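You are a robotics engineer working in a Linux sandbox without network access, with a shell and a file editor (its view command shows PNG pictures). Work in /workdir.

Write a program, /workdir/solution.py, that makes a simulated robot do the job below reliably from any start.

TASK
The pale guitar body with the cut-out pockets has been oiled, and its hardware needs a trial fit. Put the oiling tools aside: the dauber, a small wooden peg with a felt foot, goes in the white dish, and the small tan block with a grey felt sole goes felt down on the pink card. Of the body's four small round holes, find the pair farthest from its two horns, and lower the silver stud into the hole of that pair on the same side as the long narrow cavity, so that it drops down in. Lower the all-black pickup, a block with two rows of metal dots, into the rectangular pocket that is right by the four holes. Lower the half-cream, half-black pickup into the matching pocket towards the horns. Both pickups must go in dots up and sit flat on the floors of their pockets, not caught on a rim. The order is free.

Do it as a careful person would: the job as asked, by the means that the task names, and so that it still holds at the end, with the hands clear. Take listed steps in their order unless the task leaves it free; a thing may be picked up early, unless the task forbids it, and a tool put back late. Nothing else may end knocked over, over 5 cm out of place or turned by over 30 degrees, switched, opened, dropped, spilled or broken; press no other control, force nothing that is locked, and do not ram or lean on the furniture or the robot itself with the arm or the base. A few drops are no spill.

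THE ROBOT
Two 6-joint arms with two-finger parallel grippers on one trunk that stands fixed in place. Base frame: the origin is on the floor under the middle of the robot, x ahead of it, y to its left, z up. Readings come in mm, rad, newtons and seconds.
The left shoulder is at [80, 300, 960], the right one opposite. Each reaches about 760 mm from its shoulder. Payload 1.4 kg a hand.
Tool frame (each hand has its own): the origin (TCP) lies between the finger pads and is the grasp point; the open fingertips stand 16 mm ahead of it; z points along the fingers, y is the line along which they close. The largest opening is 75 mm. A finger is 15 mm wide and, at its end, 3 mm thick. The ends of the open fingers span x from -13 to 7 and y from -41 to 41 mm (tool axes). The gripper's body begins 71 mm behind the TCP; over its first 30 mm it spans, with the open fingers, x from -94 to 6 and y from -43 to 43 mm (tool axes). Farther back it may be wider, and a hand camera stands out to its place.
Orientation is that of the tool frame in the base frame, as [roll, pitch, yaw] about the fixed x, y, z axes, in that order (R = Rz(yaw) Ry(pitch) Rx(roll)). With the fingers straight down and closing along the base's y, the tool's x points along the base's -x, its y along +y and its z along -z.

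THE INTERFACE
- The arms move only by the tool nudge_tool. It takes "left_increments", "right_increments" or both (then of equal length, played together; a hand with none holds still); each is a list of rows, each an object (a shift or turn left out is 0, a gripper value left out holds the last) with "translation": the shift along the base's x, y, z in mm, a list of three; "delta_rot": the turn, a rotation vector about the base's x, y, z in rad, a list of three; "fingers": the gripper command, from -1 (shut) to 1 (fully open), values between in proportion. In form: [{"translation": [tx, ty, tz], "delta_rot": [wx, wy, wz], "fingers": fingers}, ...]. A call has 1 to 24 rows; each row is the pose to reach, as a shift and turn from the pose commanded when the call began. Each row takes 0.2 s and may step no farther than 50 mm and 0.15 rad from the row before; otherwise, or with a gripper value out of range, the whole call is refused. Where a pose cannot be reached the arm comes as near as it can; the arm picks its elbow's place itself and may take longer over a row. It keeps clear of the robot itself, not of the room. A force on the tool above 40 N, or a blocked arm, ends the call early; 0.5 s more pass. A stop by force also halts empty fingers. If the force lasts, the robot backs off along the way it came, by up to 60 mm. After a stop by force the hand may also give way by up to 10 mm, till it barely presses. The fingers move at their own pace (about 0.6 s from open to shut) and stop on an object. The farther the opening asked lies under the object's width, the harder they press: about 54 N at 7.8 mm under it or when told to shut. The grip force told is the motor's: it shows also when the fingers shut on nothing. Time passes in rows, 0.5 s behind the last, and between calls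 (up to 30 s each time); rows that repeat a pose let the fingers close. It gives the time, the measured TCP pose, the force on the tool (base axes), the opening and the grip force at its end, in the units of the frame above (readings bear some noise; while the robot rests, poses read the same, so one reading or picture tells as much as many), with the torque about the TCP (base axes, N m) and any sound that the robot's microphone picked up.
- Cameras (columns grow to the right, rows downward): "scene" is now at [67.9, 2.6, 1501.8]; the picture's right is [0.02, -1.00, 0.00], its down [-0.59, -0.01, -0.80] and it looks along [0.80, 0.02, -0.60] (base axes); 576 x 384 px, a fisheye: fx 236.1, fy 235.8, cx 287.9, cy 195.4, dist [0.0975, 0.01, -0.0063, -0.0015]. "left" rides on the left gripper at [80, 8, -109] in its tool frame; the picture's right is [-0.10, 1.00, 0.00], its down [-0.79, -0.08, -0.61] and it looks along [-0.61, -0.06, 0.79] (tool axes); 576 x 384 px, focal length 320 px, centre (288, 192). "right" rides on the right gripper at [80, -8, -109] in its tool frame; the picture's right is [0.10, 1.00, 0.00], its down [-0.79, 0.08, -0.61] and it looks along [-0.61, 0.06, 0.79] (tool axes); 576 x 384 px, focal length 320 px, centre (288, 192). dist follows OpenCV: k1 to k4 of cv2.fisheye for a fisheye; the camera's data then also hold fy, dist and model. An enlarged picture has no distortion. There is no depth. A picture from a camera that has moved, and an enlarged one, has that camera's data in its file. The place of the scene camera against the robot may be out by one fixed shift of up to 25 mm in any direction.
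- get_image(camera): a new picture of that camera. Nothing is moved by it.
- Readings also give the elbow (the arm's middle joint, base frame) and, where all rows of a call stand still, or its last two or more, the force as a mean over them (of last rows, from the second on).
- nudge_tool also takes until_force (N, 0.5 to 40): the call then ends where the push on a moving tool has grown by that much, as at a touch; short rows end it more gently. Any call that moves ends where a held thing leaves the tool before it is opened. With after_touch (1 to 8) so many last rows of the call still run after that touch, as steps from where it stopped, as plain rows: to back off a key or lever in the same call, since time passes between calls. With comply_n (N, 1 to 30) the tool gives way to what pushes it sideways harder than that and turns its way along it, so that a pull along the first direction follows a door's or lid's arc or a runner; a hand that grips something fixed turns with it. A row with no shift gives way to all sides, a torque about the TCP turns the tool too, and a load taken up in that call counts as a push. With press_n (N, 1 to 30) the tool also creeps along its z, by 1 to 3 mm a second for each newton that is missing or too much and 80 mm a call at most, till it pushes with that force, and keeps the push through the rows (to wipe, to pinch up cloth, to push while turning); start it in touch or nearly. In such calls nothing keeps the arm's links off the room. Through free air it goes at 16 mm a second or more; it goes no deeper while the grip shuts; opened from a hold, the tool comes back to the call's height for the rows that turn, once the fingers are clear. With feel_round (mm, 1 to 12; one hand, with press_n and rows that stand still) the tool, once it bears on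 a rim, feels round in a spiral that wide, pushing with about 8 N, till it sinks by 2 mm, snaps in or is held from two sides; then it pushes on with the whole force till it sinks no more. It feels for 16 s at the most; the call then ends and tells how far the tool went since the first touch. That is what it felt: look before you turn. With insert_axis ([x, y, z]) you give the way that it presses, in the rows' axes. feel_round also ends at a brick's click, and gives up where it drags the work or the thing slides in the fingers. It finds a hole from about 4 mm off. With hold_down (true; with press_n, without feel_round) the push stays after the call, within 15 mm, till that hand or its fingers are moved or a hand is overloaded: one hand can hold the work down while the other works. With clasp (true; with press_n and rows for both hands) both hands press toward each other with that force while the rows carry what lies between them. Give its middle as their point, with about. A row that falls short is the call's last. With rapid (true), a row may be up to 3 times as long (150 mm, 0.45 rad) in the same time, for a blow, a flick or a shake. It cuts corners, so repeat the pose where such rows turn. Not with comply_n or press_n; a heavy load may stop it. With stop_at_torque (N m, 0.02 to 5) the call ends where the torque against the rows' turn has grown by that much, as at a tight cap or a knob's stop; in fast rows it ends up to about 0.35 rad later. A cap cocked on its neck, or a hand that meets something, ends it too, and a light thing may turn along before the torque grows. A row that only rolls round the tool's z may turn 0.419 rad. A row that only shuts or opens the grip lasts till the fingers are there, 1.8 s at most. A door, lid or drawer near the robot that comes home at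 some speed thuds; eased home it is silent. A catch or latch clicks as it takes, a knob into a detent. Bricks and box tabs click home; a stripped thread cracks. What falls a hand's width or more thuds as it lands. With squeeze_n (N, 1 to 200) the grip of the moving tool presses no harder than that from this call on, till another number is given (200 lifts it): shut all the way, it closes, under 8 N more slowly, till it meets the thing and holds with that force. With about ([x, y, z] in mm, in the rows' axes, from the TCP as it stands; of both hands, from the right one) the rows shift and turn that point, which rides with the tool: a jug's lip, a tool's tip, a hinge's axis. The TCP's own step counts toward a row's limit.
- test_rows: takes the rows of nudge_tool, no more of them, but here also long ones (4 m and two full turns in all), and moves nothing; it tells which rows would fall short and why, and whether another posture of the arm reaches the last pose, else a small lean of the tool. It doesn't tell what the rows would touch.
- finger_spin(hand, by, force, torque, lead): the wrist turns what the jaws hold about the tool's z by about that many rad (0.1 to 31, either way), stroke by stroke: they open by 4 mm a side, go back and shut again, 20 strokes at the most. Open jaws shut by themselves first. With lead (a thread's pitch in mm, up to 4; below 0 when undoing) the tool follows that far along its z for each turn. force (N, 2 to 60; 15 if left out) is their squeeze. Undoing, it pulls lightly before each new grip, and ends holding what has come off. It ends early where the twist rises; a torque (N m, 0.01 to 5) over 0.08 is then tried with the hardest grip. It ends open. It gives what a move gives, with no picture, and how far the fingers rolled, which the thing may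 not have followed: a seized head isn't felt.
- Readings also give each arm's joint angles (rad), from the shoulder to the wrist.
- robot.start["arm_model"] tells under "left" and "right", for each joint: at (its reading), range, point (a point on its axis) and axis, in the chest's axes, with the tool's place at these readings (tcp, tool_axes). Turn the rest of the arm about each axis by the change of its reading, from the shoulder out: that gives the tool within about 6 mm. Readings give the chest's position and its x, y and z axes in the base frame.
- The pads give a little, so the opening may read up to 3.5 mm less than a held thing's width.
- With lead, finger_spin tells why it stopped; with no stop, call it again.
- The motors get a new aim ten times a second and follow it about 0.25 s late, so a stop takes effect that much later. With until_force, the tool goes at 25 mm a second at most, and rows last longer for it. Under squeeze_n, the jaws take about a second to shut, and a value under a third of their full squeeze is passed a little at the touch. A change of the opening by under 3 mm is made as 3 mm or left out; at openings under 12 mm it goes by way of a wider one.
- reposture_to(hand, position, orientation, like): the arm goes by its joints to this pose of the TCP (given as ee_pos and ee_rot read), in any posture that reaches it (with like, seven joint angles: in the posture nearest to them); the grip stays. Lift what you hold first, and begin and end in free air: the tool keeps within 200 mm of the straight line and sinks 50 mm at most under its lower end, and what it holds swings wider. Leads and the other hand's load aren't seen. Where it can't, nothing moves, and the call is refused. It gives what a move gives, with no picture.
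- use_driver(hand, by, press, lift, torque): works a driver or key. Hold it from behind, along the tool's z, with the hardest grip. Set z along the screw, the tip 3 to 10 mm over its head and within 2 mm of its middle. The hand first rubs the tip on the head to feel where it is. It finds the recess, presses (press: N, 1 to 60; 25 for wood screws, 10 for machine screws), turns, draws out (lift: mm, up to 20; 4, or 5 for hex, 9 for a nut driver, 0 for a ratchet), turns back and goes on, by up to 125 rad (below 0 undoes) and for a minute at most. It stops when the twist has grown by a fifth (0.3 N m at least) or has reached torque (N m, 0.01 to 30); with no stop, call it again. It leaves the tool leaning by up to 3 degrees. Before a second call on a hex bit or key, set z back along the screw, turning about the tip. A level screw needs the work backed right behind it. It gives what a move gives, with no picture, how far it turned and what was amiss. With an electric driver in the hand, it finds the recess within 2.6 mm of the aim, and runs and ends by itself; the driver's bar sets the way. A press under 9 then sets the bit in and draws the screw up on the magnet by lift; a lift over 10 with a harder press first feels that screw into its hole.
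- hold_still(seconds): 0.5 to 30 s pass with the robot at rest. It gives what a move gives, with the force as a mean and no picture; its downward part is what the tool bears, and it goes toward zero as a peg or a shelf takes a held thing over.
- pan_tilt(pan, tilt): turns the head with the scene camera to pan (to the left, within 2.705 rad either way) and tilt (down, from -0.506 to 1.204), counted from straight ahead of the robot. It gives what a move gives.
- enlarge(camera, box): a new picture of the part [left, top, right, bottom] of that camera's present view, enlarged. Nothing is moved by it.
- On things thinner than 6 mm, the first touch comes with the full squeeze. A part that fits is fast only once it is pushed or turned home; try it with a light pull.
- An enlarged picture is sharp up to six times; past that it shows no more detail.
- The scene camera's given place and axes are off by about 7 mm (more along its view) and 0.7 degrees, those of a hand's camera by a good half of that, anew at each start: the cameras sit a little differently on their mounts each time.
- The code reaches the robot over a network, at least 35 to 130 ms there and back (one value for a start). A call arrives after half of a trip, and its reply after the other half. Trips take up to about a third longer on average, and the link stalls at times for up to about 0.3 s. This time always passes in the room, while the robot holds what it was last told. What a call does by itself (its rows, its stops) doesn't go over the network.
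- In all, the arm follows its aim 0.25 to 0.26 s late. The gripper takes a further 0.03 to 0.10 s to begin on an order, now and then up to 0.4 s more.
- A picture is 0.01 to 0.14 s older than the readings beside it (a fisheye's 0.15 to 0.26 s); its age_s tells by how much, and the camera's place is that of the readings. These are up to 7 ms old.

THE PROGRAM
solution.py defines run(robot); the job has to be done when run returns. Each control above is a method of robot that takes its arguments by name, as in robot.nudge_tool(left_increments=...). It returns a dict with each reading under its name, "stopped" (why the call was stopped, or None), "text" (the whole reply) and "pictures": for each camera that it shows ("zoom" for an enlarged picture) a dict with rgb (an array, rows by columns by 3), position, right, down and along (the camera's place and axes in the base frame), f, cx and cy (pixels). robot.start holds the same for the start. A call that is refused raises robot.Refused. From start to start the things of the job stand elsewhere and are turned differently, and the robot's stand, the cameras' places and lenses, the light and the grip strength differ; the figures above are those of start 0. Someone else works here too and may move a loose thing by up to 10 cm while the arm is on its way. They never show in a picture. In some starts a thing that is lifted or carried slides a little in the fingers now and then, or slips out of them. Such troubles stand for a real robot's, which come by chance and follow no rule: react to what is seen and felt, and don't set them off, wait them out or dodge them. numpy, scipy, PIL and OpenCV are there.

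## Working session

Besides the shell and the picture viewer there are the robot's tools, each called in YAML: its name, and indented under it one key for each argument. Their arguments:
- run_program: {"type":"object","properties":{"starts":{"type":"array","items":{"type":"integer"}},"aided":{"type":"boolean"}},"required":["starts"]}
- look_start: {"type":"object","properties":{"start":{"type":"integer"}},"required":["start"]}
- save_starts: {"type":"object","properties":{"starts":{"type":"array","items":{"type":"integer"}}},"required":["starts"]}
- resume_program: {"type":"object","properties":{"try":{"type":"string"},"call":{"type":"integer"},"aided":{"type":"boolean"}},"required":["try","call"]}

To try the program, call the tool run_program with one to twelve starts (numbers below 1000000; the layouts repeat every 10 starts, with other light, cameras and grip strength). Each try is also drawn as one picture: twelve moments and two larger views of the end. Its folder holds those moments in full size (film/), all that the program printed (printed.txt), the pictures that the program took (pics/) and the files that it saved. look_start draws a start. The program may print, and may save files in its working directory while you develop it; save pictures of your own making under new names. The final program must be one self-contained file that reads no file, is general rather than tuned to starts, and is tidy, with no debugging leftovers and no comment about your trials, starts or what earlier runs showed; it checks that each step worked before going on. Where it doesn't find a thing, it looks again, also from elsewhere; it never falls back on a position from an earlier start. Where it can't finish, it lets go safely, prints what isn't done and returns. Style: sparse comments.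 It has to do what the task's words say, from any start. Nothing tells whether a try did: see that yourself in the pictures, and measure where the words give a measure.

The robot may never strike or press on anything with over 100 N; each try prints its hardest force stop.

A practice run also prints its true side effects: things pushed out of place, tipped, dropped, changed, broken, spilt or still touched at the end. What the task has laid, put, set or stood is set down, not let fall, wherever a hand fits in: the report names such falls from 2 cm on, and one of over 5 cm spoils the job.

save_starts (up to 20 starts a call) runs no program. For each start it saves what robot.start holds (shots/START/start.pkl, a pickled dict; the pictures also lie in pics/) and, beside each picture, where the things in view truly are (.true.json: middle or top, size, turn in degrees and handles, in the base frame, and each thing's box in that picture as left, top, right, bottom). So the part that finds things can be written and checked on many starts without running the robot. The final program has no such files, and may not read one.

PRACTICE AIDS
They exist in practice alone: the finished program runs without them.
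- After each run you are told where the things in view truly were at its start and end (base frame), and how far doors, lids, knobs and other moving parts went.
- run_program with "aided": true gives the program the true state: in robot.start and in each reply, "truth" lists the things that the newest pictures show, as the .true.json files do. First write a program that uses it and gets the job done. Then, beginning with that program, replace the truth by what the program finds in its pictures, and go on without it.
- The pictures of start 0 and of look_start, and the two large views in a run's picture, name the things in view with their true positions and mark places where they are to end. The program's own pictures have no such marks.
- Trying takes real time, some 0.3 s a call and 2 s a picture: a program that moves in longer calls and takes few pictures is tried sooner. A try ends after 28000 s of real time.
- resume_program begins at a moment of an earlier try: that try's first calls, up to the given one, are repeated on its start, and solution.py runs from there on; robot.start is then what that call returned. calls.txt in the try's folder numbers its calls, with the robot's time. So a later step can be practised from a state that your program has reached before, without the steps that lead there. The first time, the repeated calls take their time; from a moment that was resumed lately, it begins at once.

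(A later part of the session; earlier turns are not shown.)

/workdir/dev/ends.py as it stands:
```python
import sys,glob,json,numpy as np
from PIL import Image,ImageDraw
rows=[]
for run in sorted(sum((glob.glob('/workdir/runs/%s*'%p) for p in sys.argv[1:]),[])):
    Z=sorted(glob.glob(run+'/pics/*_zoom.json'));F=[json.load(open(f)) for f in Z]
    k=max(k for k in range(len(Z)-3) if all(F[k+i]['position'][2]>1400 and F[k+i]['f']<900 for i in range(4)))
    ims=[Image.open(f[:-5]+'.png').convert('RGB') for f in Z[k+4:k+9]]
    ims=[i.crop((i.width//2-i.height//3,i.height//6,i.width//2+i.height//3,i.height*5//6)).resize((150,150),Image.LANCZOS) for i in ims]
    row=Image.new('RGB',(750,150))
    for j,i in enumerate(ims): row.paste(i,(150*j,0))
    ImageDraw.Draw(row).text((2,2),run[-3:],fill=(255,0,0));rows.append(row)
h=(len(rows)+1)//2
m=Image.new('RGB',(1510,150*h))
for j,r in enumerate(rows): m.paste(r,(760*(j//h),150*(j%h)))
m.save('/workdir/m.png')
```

```bash
cd /workdir && ls runs/077_start129/pics | grep png | tr '\n' ' ' | cut -c1-6000; cat dev/mont.py; cat dev/tracer.py; cat dev/drop.py; ls dev/drops dev/plans | head -80
```

```text
000_left.png 000_right.png 000_scene.png 008_scene.png 009_zoom.png 010_zoom.png 011_zoom.png 012_zoom.png 013_zoom.png 014_zoom.png 015_zoom.png 016_zoom.png 017_zoom.png 019_zoom.png 020_zoom.png 021_zoom.png 023_zoom.png 024_zoom.png 025_zoom.png 027_zoom.png 028_zoom.png 029_zoom.png 033_left.png 041_right.png 049_right.png 050_zoom.png 053_zoom.png 056_zoom.png 067_right.png 068_zoom.png 069_right.png 083_scene.png 084_zoom.png 085_zoom.png 086_zoom.png 087_zoom.png 088_zoom.png 089_zoom.png 090_zoom.png 091_zoom.png 092_zoom.png 093_zoom.png 094_zoom.png 098_left.png 099_zoom.png 103_zoom.png 106_zoom.png 117_left.png 118_zoom.png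 119_left.png 129_scene.png 130_zoom.png 131_zoom.png 132_zoom.png 133_zoom.png 134_zoom.png 135_zoom.png 136_zoom.png 137_zoom.png 138_zoom.png 139_zoom.png 140_zoom.png 142_right.png 143_zoom.png 148_zoom.png 150_zoom.png 158_right.png 159_zoom.png 161_right.png 162_zoom.png 165_right.png 166_zoom.png 168_right.png 169_zoom.png 171_right.png 172_zoom.png 174_right.png 175_zoom.png 178_right.png 179_zoom.png 181_right.png 182_zoom.png 184_right.png 185_zoom.png 187_right.png 188_zoom.png 192_zoom.png 193_right.png 198_scene.png 199_zoom.png 200_zoom.png 201_zoom.png 202_zoom.png 203_zoom.png 204_zoom.png 205_zoom.png 206_zoom.png 207_zoom.png 208_zoom.png 209_zoom.png 212_left.png 213_zoom.png 216_zoom.png 218_zoom.png 226_left.png 227_zoom.png 239_scene.png 240_zoom.png 241_zoom.png 242_zoom.png 243_zoom.png 244_zoom.png 245_zoom.png 246_zoom.png 247_zoom.png 248_zoom.png 249_zoom.png 250_zoom.png 253_right.png 254_zoom.png 259_zoom.png 261_zoom.png 276_scene.png 277_zoom.png 278_zoom.png 279_zoom.png 280_zoom.png 281_zoom.png 282_zoom.png 283_zoom.png 284_zoom.png 285_zoom.png 286_zoom.png 287_zoom.png 288_zoom.png 289_zoom.png 291_zoom.png 292_zoom.png 293_zoom.png 296_right.png 297_zoom.png 301_zoom.png 303_zoom.png 318_scene.png 319_zoom.png 320_zoom.png 321_zoom.png 322_zoom.png 323_zoom.png 324_zoom.png 325_zoom.png 326_zoom.png 327_zoom.png 328_zoom.png 329_zoom.png 331_zoom.png 332_zoom.png 335_scene.png 336_zoom.png 337_zoom.png 338_zoom.png 339_zoom.png 340_zoom.png 341_zoom.png 342_zoom.png 343_zoom.png 344_zoom.png 345_zoom.png 346_zoom.png 347_zoom.png 348_zoom.png 350_zoom.png 351_zoom.png 353_right.png 354_zoom.png 357_zoom.png 359_zoom.png 365_right.png 366_zoom.png 368_right.png 369_zoom.png 372_right.png 373_zoom.png 375_right.png 376_zoom.png 378_right.png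 379_zoom.png 388_right.png 389_zoom.png 392_right.png 393_zoom.png 396_right.png 397_zoom.png 405_scene.png 406_zoom.png 407_zoom.png 408_zoom.png 409_zoom.png 410_zoom.png 411_zoom.png 412_zoom.png 413_zoom.png 414_zoom.png 415_zoom.png 416_zoom.png 417_zoom.png 418_zoom.png 419_zoom.png 420_zoom.png 424_left.png 425_zoom.png 428_zoom.png 430_zoom.png 438_left.png 439_zoom.png 442_left.png 443_zoom.png 447_left.png 448_zoom.png 451_left.png 452_zoom.png 455_zoom.png 456_left.png 461_scene.png 462_zoom.png 463_zoom.png 464_zoom.png 465_zoom.png 466_zoom.png 467_zoom.png 468_zoom.png 469_zoom.png 470_zoom.png 471_zoom.png 472_zoom.png 473_zoom.png 474_zoom.png 475_zoom.png 476_zoom.png 479_scene.png 480_zoom.png 481_zoom.png 482_zoom.png 483_zoom.png 484_zoom.png 485_zoom.png 486_zoom.png 487_zoom.png 488_zoom.png 489_zoom.png 490_zoom.png 491_zoom.png 492_zoom.png 493_zoom.png 494_zoom.png 495_zoom.png 498_scene.png 499_zoom.png 500_zoom.png 501_zoom.png 502_zoom.png 503_zoom.png 504_zoom.png 505_zoom.png 506_zoom.png 507_zoom.png 508_zoom.png 509_zoom.png 510_zoom.png 511_zoom.png 512_zoom.png 513_zoom.png 
import sys,cv2,numpy as np
def mont(files,out,cols=3,h=None):
    ims=[cv2.imread(f) if isinstance(f,str) else f for f in files]
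    if h: ims=[cv2.resize(i,None,fx=h/i.shape[0],fy=h/i.shape[0],interpolation=cv2.INTER_AREA) for i in ims]
    H=max(i.shape[0] for i in ims);W=max(i.shape[1] for i in ims)
    rows=(len(ims)+cols-1)//cols
    M=np.zeros((rows*H,min(cols,len(ims))*W,3),np.uint8)
    for k,i in enumerate(ims):
        M[k//cols*H:k//cols*H+i.shape[0],k%cols*W:k%cols*W+i.shape[1]]=i
        if isinstance(files[k],str): cv2.putText(M,files[k].split('/')[-1][:-4],(k%cols*W+4,k//cols*H+14),0,0.45,(0,255,255),1)
    cv2.imwrite(out,M)
if __name__=='__main__':
    mont(sys.argv[3:],sys.argv[1],int(sys.argv[2]))


# ======== development trace (not part of the final program)
import functools, pickle as _pk, time as _time, traceback as _tb
np.set_printoptions(precision=1, suppress=True, linewidth=200)
_log = open("trace.txt", "w", buffering=1)
_n = [0]
_rec = []
def _say(*a):
    _log.write(" ".join(map(str, a)) + "\n")
_fit = fit
def fit(views, model, place, prior, reaches, shift=None, start=None):
    r = _fit(views, model, place, prior, reaches, shift, start)
    _last[:] = [views, model, place(r.x), r, place(np.zeros(len(r.x)))]
    if _best[0] is None or r.hits > _best[0][3].hits: _best[0] = list(_last)
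    return r
_last = []; _best = [None]
def _shot(tag):
    if _best[0] is None: return ""
    views, model, T, r, T0 = _best[0]
    ims = []
    for v in views[:2]:
        im = v.rgb[..., ::-1].copy()
        for TT, c in ((T0, (255, 128, 0)), (T, (0, 0, 255))):
            e = model(v, TT)
            for u in e.pixels[::1 if TT is T else 3]: cv2.circle(im, (int(u[0] * 16), int(u[1] * 16)), 9, c, -1, cv2.LINE_AA, 4)
        ims.append(im)
    _n[0] += 1
    if tag != "inspect" or r.share < 0.8: cv2.imwrite("fit_%03d_%s.jpg" % (_n[0], tag), np.hstack(ims), [1, 88])
    d = twist_between(T0, T)
    return "#%d share %.2f hits %d moved(cam) %s %s" % (_n[0], r.share, r.hits, d[:3], d[3:] / DEG)
def _pack(v):
    if isinstance(v, View): return ("view", cv2.imencode(".png", v.rgb)[1].tobytes(), v.f, v.centre, v.told, cv2.imencode(".png", v.hidden)[1].tobytes())
    if isinstance(v, Thing): return ("thing", v.name)
    if isinstance(v, Arm): return ("arm", v.side, {k: _pack(getattr(v, k)) for k in ("told_mount", "mount", "error", "cov", "last_look", "play", "held", "hold", "first_hold", "lens")}, {k: x for k, x in v.state.items() if k != "pictures"})
    if isinstance(v, list): return [_pack(x) for x in v]
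    return v
def _snap(name, w, a, k):
    _pk.dump(dict(name=name, guitar=w.guitar, eye_error=w.eye_error, things={t.name: t.T for t in w.things}, args=[_pack(x) for x in a], kw=k), open("snap_%03d.pkl" % (_n[0] + 1), "wb"))
def _wrap(cls, name, after):
    f = getattr(cls, name)
    @functools.wraps(f)
    def g(self, *a, **k):
        if name.startswith(("sight_", "inspect", "survey")): _best[0] = None
        out = err = None
        if name.startswith("sight_"): _snap(name, self, a, k)
        try:
            out = f(self, *a, **k); return out
        except Exception as e:
            err = e; raise
        finally:
            try: after(self, a, k, out, err)
            except Exception: _say("trace error", _tb.format_exc())
    setattr(cls, name, g)
_W = [None]
def _rel(T):
    T = inv(_W[0].guitar) @ T
    return "%s yaw %.1f lean %.1f" % (T[:3, 3], bearing(T[:, 0]) / DEG, lean_of(T) / DEG)
def _tool(arm, T=None):
    T = inv(_W[0].guitar) @ (arm.tool if T is None else T)
    return "%s head %.1f tilt %.1f roll %.1f" % (T[:3, 3], bearing(T[:, 1]) / DEG - 90, np.arccos(-T[2, 2]) / DEG, np.arcsin(T[2, 1]) / DEG)
_wrap(World, "survey", lambda s, a, k, o, e: (_W.__setitem__(0, s), _say("survey", _shot("survey"), s.guitar[:3, 3] if s.guitar is not None else None, e or "")))
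_wrap(World, "inspect", lambda s, a, k, o, e: _say("inspect", a[0].name, _shot("inspect"), _rel(o[0]) if o else e))
_wrap(World, "sight_guitar", lambda s, a, k, o, e: (_say("  guitar", o, _shot("guitar"), "tool", _tool(a[0])), _rec.append((a[0].side, o, a[0].last_look, a[0].corrected(a[0].last_look), _best[0][3].hits if _best[0] else 0)), _pk.dump(_rec, open("looks.pkl", "wb"))))
_wrap(World, "sight_thing", lambda s, a, k, o, e: _say("  thing", a[1].name, _shot("thing"), _rel(a[1].T), o, e or ""))
_wrap(World, "sight_held", lambda s, a, k, o, e: _say("  held", _shot("held"), _rel(a[0].tool @ a[0].hold), "pad in thing", apply(inv(a[0].hold), PAD), e or ""))
_wrap(World, "sight_swing", lambda s, a, k, o, e: _say("SWING", _rel(a[0].held.T), e or ""))
_wrap(World, "calibrate", lambda s, a, k, o, e: _say("calibrated", a[0].side, twist_between(a[0].told_mount, a[0].mount)[:3], a[0].error[:3], a[0].error[11:14], a[0].error[14:17] / DEG, e or ""))
_wrap(Arm, "send", lambda s, a, k, o, e: _say("    send", s.side[0], len(a[0]), "t", s.state["time_s"], "miss", twist_between(a[0][-1], s.reading)[:3], "gap", s.gap, "F", s.state[s.side + "_contact_force"], "room %.2f" % s.posture(s.reading)[1], _tool(s) if _W[0] else "", s.state["stopped"] or "", [l for l in s.state["text"].split("\n") if "sound" in l or "short" in l or "reach" in l] or ""))
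_wrap(Job, "choose", lambda s, a, k, o, e: _say("choose", a[0].name, e or (o[0].arm.side, "%.1f %.1f" % (o[0].cost, _pl(o).cost if _pl(o) else 0), _tool(o[0].arm, o[0].tool), _pl(o) and _tool(o[0].arm, _pl(o).tool), _pl(o) is not None and o[1].args[1] is not None and _rel(o[1].args[1]))))
def _pl(o): return o[1].args[0] if o[1].func.__name__ == "put" else None
_wrap(World, "search_fallen", lambda s, a, k, o, e: _say("PRINT FALLEN", a[0].name[:6], a[0].T is not None and _rel(a[0].T), a[0].astray, e or ""))
_wrap(Job, "lay", lambda s, a, k, o, e: _say("PRINT LAY", _tool(a[0], a[1]), e or ""))
_wrap(Job, "drag", lambda s, a, k, o, e: _say("PRINT DRAG", a[1].round(), e or ""))
for _name in ("take", "put", "put_back", "insert_pickup", "start_stud", "press_home", "set_down"):
    _wrap(Job, _name, lambda s, a, k, o, e, _name=_name: _say(_name, e or "ok"))
_wrap(World, "sight_seated", lambda s, a, k, o, e: _say("seated", a[1].name, _shot("seated"), a[1].T is not None and _rel(a[1].T)))
def _look(s, a, k, o, e):
    arm, goal = a
    if arm.held is None or e: return
    T = arm.tool @ arm.hold; eye = (arm.tool @ arm.mount)[:3, 3]
    r = unit((T[:3, 3] - eye) * [1, 1, 0]); m = twist_between(goal, T)
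    _say("LOOK", arm.held.name[:6], "along %.2f across %.2f over %.2f" % (m[:3] @ r, m[:3] @ np.cross(UP, r), m[2]), "rot", m[3:] / DEG, "elev %.0f" % (np.arcsin(unit(eye - T[:3, 3])[2]) / DEG), "slide", twist_between(pose(PAD), arm.hold @ inv(arm.first_hold) @ pose(PAD)) / [1, 1, 1, DEG, DEG, DEG])
_wrap(Job, "look", _look)
_wrap(Arm, "press", lambda s, a, k, o, e: _say("PRESS", np.round(a[:2], 1), "F", s.state[s.side + "_contact_force"], s.state["stopped"] or "", e or ""))
_wrap(Job, "hover", lambda s, a, k, o, e: _say("HOVER", o, e or ""))
def _truth(s, a, k, o, e):
    r = s.robot.get_image(camera=a[0].side) if "truth" in s.robot.start else {}
    t = r.get("truth")
    if t:
        if isinstance(t, dict): t = sum((v if isinstance(v, list) else [v] for v in t.values()), [])
        _say("TRUE", [(x["name"], x.get("centre") or x.get("top"), x.get("tilt")) for x in t if x["name"] in ("bridge stud", "lower tailpiece hole")])
_wrap(Job, "sunk", _truth)
_print = print
def print(*a, **k):
    _print(*a, **k)
    if "file" not in k: _print("PRINT", *a, file=_log)
_run = run
def run(robot):
    try: _run(robot)
    except Exception: _say(_tb.format_exc()); _print("CRASH", _tb.format_exc(-2)[-400:])


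# ======== experiment: let things fall while they are carried
_rng = [None]; _drops = Counter(); _pending = [None]; _fell = []
DROPS = 1
NAMES = {"dauber": "felt oil dauber", "felt block": "felt waxing block", "cream and black pickup": "cream striped pickup", "black pickup": "black pickup", "stud": "bridge stud"}
WHICH = set(NAMES)
_cross = Job.cross
def cross(self, arm, goal, gap=None):
    if _rng[0] is None: _rng[0] = np.random.default_rng(int(abs(self.world.guitar[:3, 3].sum()) * 1000))
    th = arm.held
    if th and th.name in WHICH and _drops[th] < DROPS and not getattr(self, "_out", 0):
        _drops[th] += 1
        _pending[0] = (arm.tool[:3, 3].copy(), _rng[0].uniform(0.05, 0.95) * np.linalg.norm((goal - arm.tool)[:2, 3]))
    try: return _cross(self, arm, goal, gap)
    finally: _pending[0] = None
Job.cross = cross
_send = Arm.send
def send(self, poses, gap=None):
    if _pending[0] is not None and self.held:
        at, far = _pending[0]
        k = next((k for k, T in enumerate(poses) if np.linalg.norm(self.corrected(T)[:2, 3] - at[:2]) > far), None)
        if k is not None:
            _pending[0] = None
            poses = poses[:k + 2]
            aims, self.slack = self.aims(poses)
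            rows = [{"translation": t[:3].tolist(), "delta_rot": t[3:].tolist()} for t in (twist_between(self.reading, a) for a in aims)]
            for r in rows[max(k - 1, 0):]: r["fingers"] = float(min((self.gap + 5) / 37.5 - 1, 1))
            self.state = self.robot.nudge_tool(**{self.side + "_increments": rows})
            _fell.append((self.held, self.tool))
            self.command(self.reading, [self.reading] * 2); self.command(self.reading, [self.reading] * 2, 0)
            raise Failed("DROP")
    return _send(self, poses, gap)
Arm.send = send
def _true(job, th):
    t = job.robot.get_image(camera="scene").get("truth") or []
    if isinstance(t, dict): t = t["things"]
    return next((x for x in t if x["name"] == NAMES[th.name]), None)
dev/drops:
start200_drop_0.pkl
start200_drop_1.pkl
start200_drop_3.pkl
start200_drop_4.pkl
start201_drop_0.pkl
start201_drop_1.pkl
start201_drop_2.pkl
start201_drop_3.pkl
start201_drop_4.pkl
start202_drop_0.pkl
start202_drop_1.pkl
start202_drop_3.pkl
start202_drop_4.pkl
start203_drop_0.pkl
start203_drop_1.pkl
start203_drop_2.pkl
start203_drop_4.pkl
start205_drop_0.pkl
start205_drop_1.pkl
start205_drop_3.pkl
start205_drop_4.pkl
start206_drop_0.pkl
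start206_drop_1.pkl
start206_drop_2.pkl
start206_drop_3.pkl
start206_drop_4.pkl
start207_drop_0.pkl
start207_drop_2.pkl
start207_drop_3.pkl
start208_drop_0.pkl
start208_drop_1.pkl
start208_drop_3.pkl
start208_drop_4.pkl

dev/plans:
20.pkl
21.pkl
23.pkl
26.pkl
28.pkl
30.pkl
31.pkl
32.pkl
33.pkl
34.pkl
35.pkl
36.pkl
37.pkl
38.pkl
39.pkl
40.pkl
41.pkl
42.pkl
43.pkl
44.pkl
45.pkl
46.pkl
47.pkl
48.pkl
49.pkl
50.pkl
51.pkl
52.pkl
53.pkl
54.pkl
55.pkl
56.pkl
57.pkl
58.pkl
59.pkl
60.pkl
61.pkl
62.pkl
63.pkl
64.pkl
65.pkl
66.pkl
```

```bash
cd /workdir/runs/077_start129/pics && python3 /workdir/dev/mont.py /workdir/m.png 3 254_zoom.png 291_zoom.png 296_right.png 297_zoom.png 303_zoom.png 331_zoom.png 424_left.png 438_left.png 476_zoom.png
```

```text
(no output)
```

View /workdir/m.png

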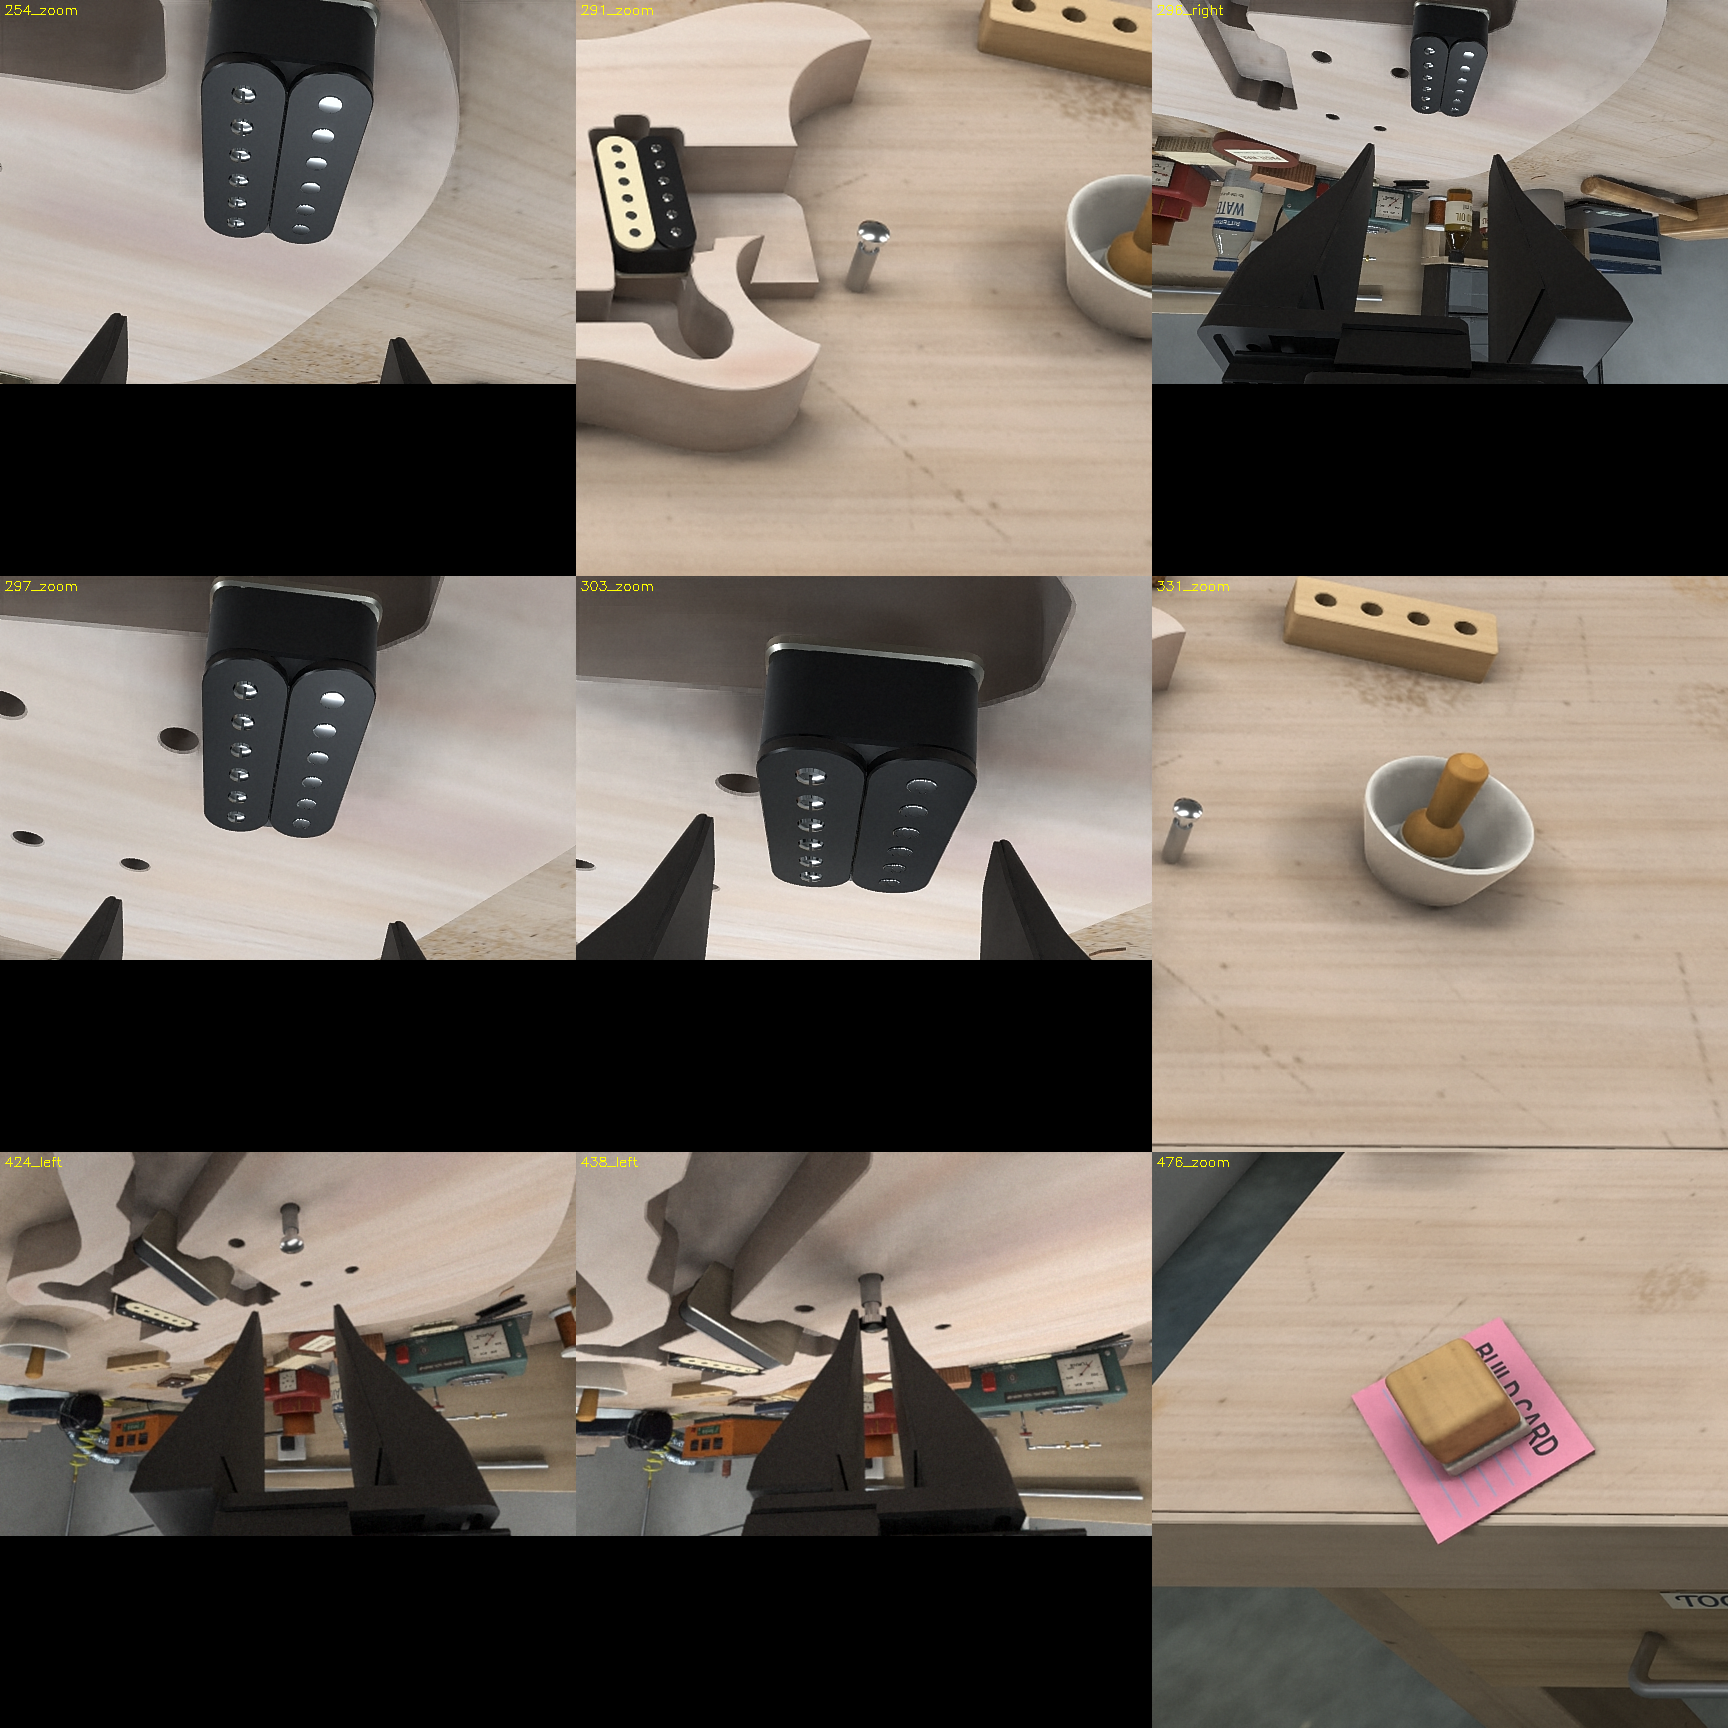

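```bash
cd /workdir/runs/077_start129/pics && python3 /workdir/dev/mont.py /workdir/m2.png 3 328_zoom.png 329_zoom.png 473_zoom.png 474_zoom.png 472_zoom.png 439_zoom.png && cd /workdir && python3 dev/ends.py 077
```

```text
(no output)
```

View /workdir/m2.png

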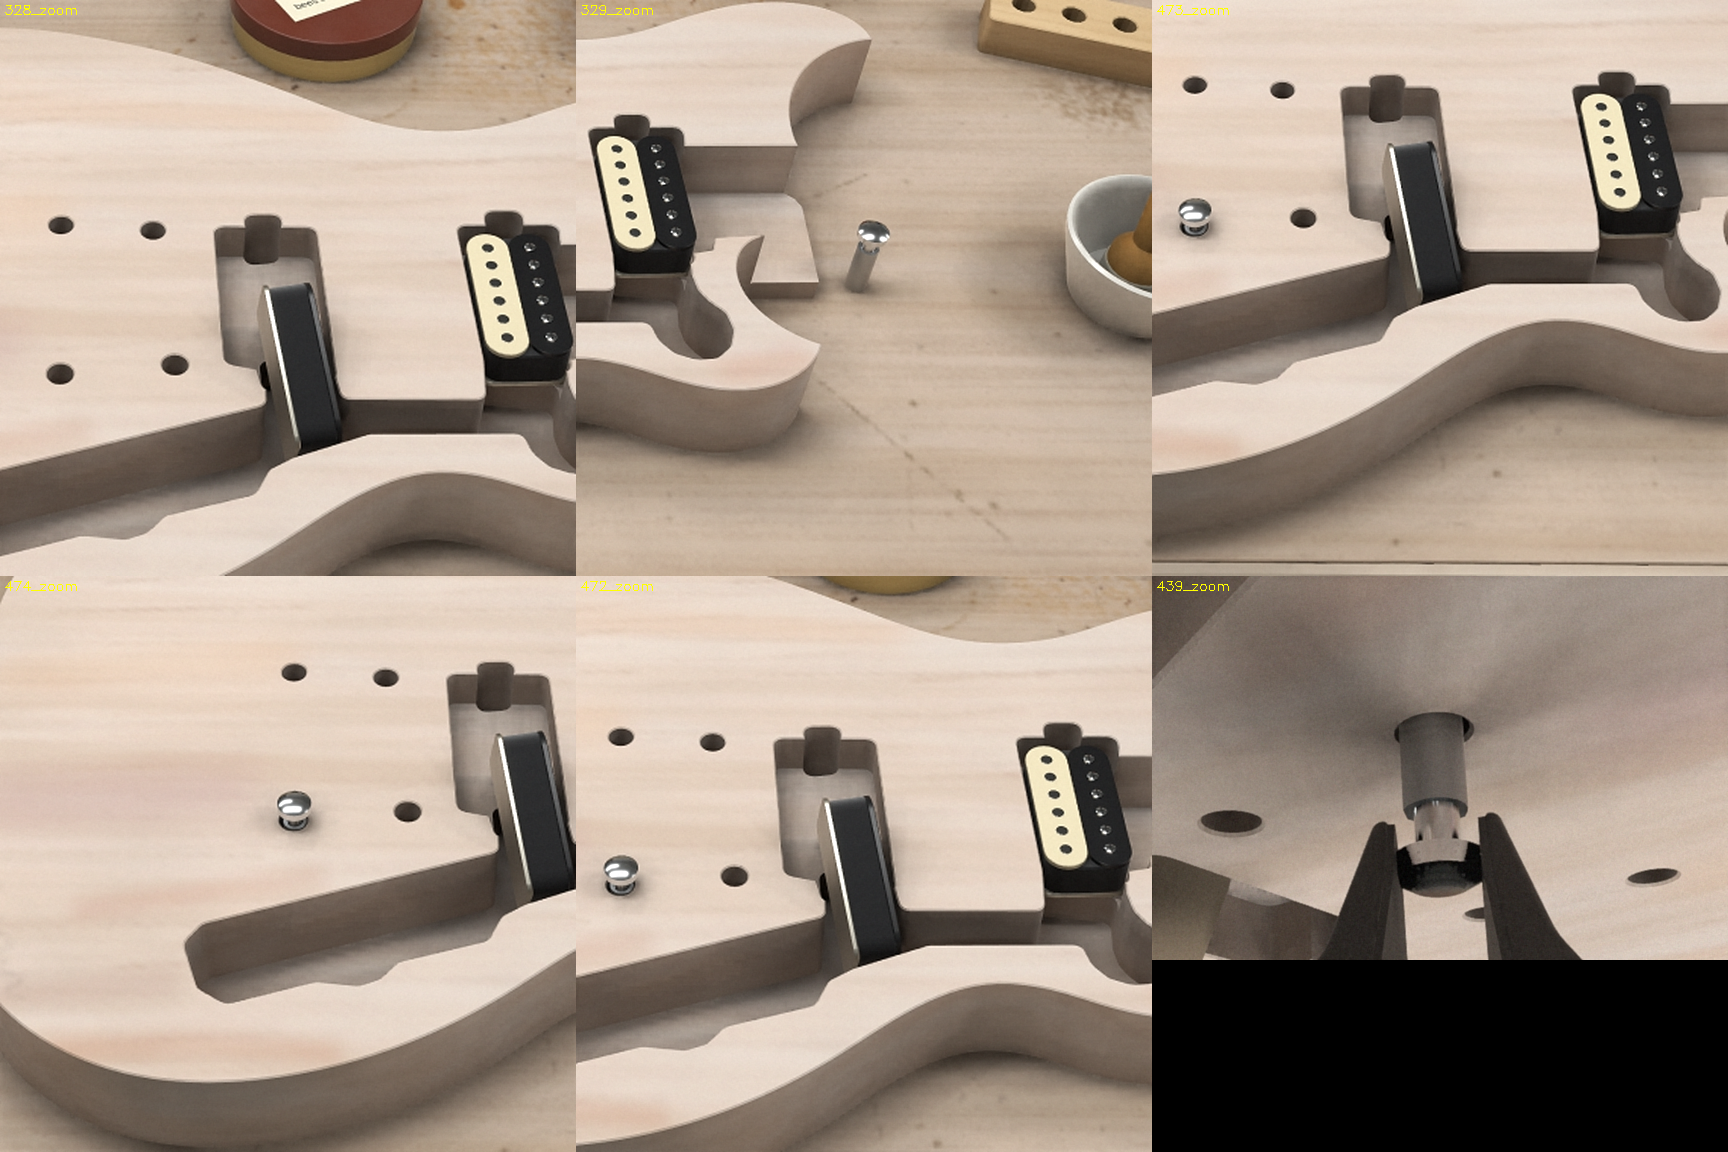

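View /workdir/m.png

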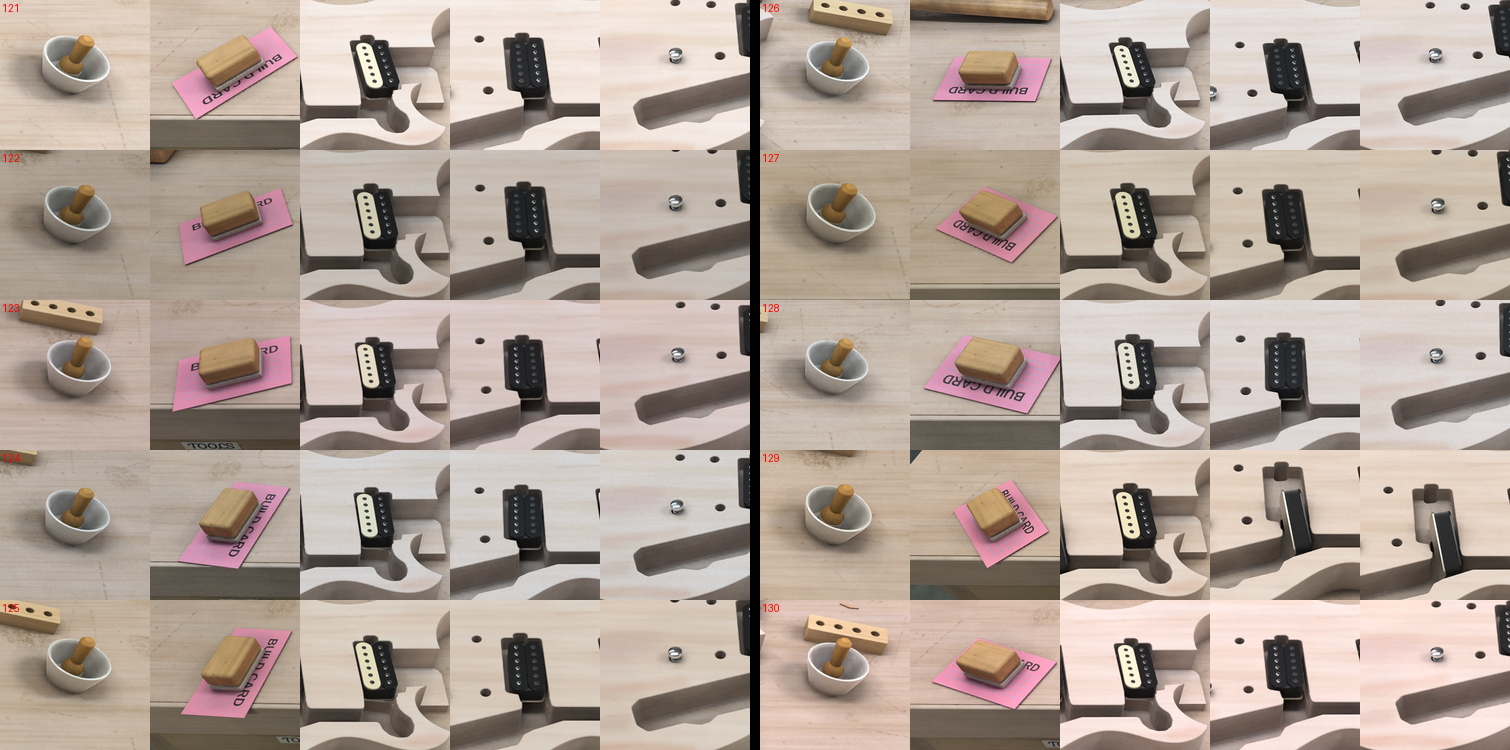

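```bash
cd /workdir/dev && for f in t57.py t58.py t59.py t60.py off.py exp29.py exp30.py; do echo "=== $f"; cat $f | cut -c1-220; done; sed -n 40,200p drop.py | cut -c1-220
```

```text
=== t57.py
from off import *
J=offline('073_start203');w=J.world;th=J.black
def rest(th,T,level=BENCH): return raised(T,level-apply(T,th.shape.points)[:,2].min())
arm=J.arms[0];H=w.heights(2,but=th)
print(w.guitar[:3,3],arm.error[:3])
t0=time.time();S=list(stands(w,H,arm));print(len(S),time.time()-t0)
for s in S:
    tl=np.arcsin(np.cross(s[:3,1],UP)@s[:3,2])/DEG
    if tl<-14: print(desc(s,arm))
for at,yaw in (((-27,312),91),((-50,433),105),((-27,312),0)):
    th.T=rest(th,w.guitar@pose((*at,0),turn(yaw*DEG*UP)@turn([np.pi,0,0])));th.astray=True
    P=list(pinches(w,H,arm,th));print(at,yaw,len(P),sorted({(round(p.width),round(np.arcsin(np.cross(p.tool[:3,1],UP)@p.tool[:3,2])/DEG)) for p in P}))
    print(tell(J,th))
im=np.uint8(np.clip((H-890)*4,0,255));im=cv2.cvtColor(im,cv2.COLOR_GRAY2BGR);im[...,2]=np.maximum(im[...,2],w.taken(H)*140)
cv2.imwrite('/workdir/m.png',cv2.resize(im[::-1,::-1],None,fx=1.5,fy=1.5))
=== t58.py
from off import *
J=offline('073_start203');w=J.world;th=J.black;arm=J.arms[0];H=w.heights(2,but=th)
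for r in (400,420,440,460,480,500):
    out=[]
    for aside in (0,-45,45,-65,65,-90,90):
        spot=arm.shoulder*[1,1,0]+[r,0,935]
        ok=[t for t in range(-60,61,5) if min(arm.room(pose(spot,hand_axes(aside*DEG,t*DEG))@pose(-PAD)),arm.room(pose(spot+15*UP,hand_axes(aside*DEG,t*DEG))@pose(-PAD))+.05)>0.1]
        out.append('%d:%s'%(aside,(min(ok),max(ok)) if ok else None))
    print(r,*out)
near = np.linalg.norm(w.grid - arm.shoulder, axis=2) < 560
bare = near & (widened(w.taken(H), 20) == 0)
d=np.linalg.norm((w.grid-arm.shoulder)[...,:2],axis=2)
for name,s in (('all',np.s_[:,:]),('12',np.s_[::12,::12]),('6',np.s_[::6,::6])):
    g=w.grid[s][bare[s]];dd=d[s][bare[s]];print(name,len(g),[(g[k][:2],round(dd[k])) for k in np.argsort(dd)[:4]])
=== t59.py
from lib import *
import multiprocessing as mp,re
C=[]
for run in sorted(glob.glob('/workdir/runs/0[67][2-4]_start20*'))+sorted(glob.glob('/workdir/runs/05[89]_start20*')):
    if not os.path.exists(run+'/trace.txt'): continue
    L=open(run+'/trace.txt').read().split('\n')
    for i,l in enumerate(L):
        m=re.match(r'  thing (.*) #(\d+) .* lean ([\d.]+) (True|False)',l)
        if m and float(m[3])>60 and ('pickup' in m[1] or 'block' in m[1]): C.append((run,int(m[2])))
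def one(c):
    cv2.setNumThreads(1);out=[]
    for sz,sl in ((None,None),(1.5,None),(0.7,None),(0.7,2)):
        name,w,(arm,th,view,reach),kw=snap('%s/snap_%03d.pkl'%c)
        if reach!=12: return None
        prior=spread([reach/2,reach/2,sz or reach/2],[(sl or reach/2)*DEG]*2+[reach/2*DEG])
        d=np.linalg.norm(th.T[:3,3]-(arm.tool@arm.mount)[:3,3]);low=apply(th.T,th.shape.points)[:,2].min();t0=arm.tool
        T=w.sight(arm,[view],w.model(th,th.T),th.T,prior,int(reach*view.f/d))
        if T is None: out.append((0,0,0,0,0));continue
        e=w.model(th,th.T)(view,inv(arm.tool@arm.mount)@T)
        out.append((LAST[3].share,apply(T,th.shape.points)[:,2].min()-low,(lean_of(T)/DEG+45)%90-45,arm.tool[2,3]-t0[2,3],1))
    return c,np.array(out)
if __name__=='__main__':
    R=[r for r in mp.Pool(2).map(one,C,1) if r]
    A=np.array([r[1] for r in R]);print(len(R))
    print('ok',A[...,4].sum(0),'share',A[...,0].mean(0));print('rms sink',np.sqrt((A[...,1]**2).mean(0)),'lean',np.sqrt((A[...,2]**2).mean(0)),'arm z',np.sqrt((A[...,3]**2).mean(0)))
    for c,o in R:
        if np.abs(o[:,1]).max()>3.5 or o[:,4].min()==0: print(c[0][-12:],c[1],' | '.join('%.2f %.1f %.0f %.1f'%tuple(x[:4]) for x in o))
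=== t60.py
from lib import *
for k in (72,73):
    name,w,(arm,th,view,reach),kw=snap('/workdir/runs/074_start203/snap_%03d.pkl'%k)
    if k==73: th.T=T;arm.error,arm.cov=E
    th.astray=True
    print(w.sight_thing(arm,th,view,reach),apply(inv(w.guitar)@th.T,th.shape.middle),lean_of(th.T)/DEG);T=th.T;E=arm.error,arm.cov
    im=draw(view,w.model(th,th.T)(view,inv(arm.tool@arm.mount)@th.T));cv2.imwrite('v%d.png'%k,im)
cv2.imwrite('/workdir/m.png',np.hstack([cv2.imread('v72.png'),cv2.imread('v73.png')]))
=== off.py
from t42 import *
def offline(run,snap=-1,tile=-1):
    RR='/workdir/runs/'+run
    d=pickle.load(open(sorted(glob.glob(RR+'/snap_*.pkl'))[snap],'rb'))
    J=Job.__new__(Job);w=J.world=World(None);w.guitar,w.eye_errors[0.0]=d['guitar'],d['eye_error'];T={t.name:t for t in w.things}
    for n,x in d['things'].items(): T[n].T=x
    Z=sorted(glob.glob(RR+'/pics/*zoom.json'));F_=[json.load(open(f)) for f in Z]
    tiles=[k for k in range(len(Z)-3) if all(F_[k+i]['position'][2]>1400 and F_[k+i]['f']<900 for i in range(4)) and abs(F_[k]['along'][1])<0.1]
    k=tiles[tile];t=[View(load(Z[k+i][:-5]+'.png')) for i in range(4)];w.plan=w.plan_view(t,t[0].told@w.eye_error)
    J.arms=[A('left'),A('right')];J.dauber,J.block,J.cream,J.black,J.stud,J.dish,J.card=w.things
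    J.seats={J.cream:NECK_POCKET,J.black:BRIDGE_POCKET,J.stud:STUD_HOLE};J.holders={J.dauber:J.dish,J.block:J.card};J.setbacks=Counter()
    for a in J.arms: a.error[:3]=d['args'][0][2]['error'][:3]
    return J
def tell(J,th):
    try:
        p,s=J.choose(th);return '%s %s w%.0f cost %.1f %s'%(s.func.__name__,p.arm.side,p.width,p.cost,desc(p.tool,p.arm))
    except Failed as e: return str(e)
=== exp29.py
def show(tag, r):
    print(tag, *[r.get(k) for k in ("time_s", "left_ee_pos", "left_ee_rot", "left_contact_force", "left_finger_gap", "left_gripper_force", "stopped")])
    t = r.get("truth")
    if t:
        if isinstance(t, dict): t = sum((v if isinstance(v, list) else [v] for v in t.values()), [])
        print([x for x in t if x["name"] == "black pickup"])
def run(robot):
    show("start", robot.start)
    show("img", robot.enlarge(camera="left", box=[96, 110, 480, 366]))
=== exp30.py
_forced = Counter()
_rightings = rightings
def rightings(world, heights, arm, thing):
    _forced[thing] += 1
    return iter(()) if _forced[thing] <= 0 else _rightings(world, heights, arm, thing)
_drags = Job.drags
def drags(self, th, heights):
    o = list(_drags(self, th, heights))
    return o[:1] if th is self.black and th.astray else o
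Job.drags = drags
_cross0 = Job.cross
def cross(self, arm, goal, gap=None):
    if arm.held and _drops[arm.held] < DROPS and arm.held.name in WHICH:
        arm.move(raised(arm.tool, 30))
        arm.move(nudged(arm.tool, np.r_[0, 0, 30, arm.tool[:3, 2] * 0.0 + np.cross(arm.tool[:3, 1], UP) * 0.6]))
    return _cross0(self, arm, goal, gap)
Job.cross = cross
```

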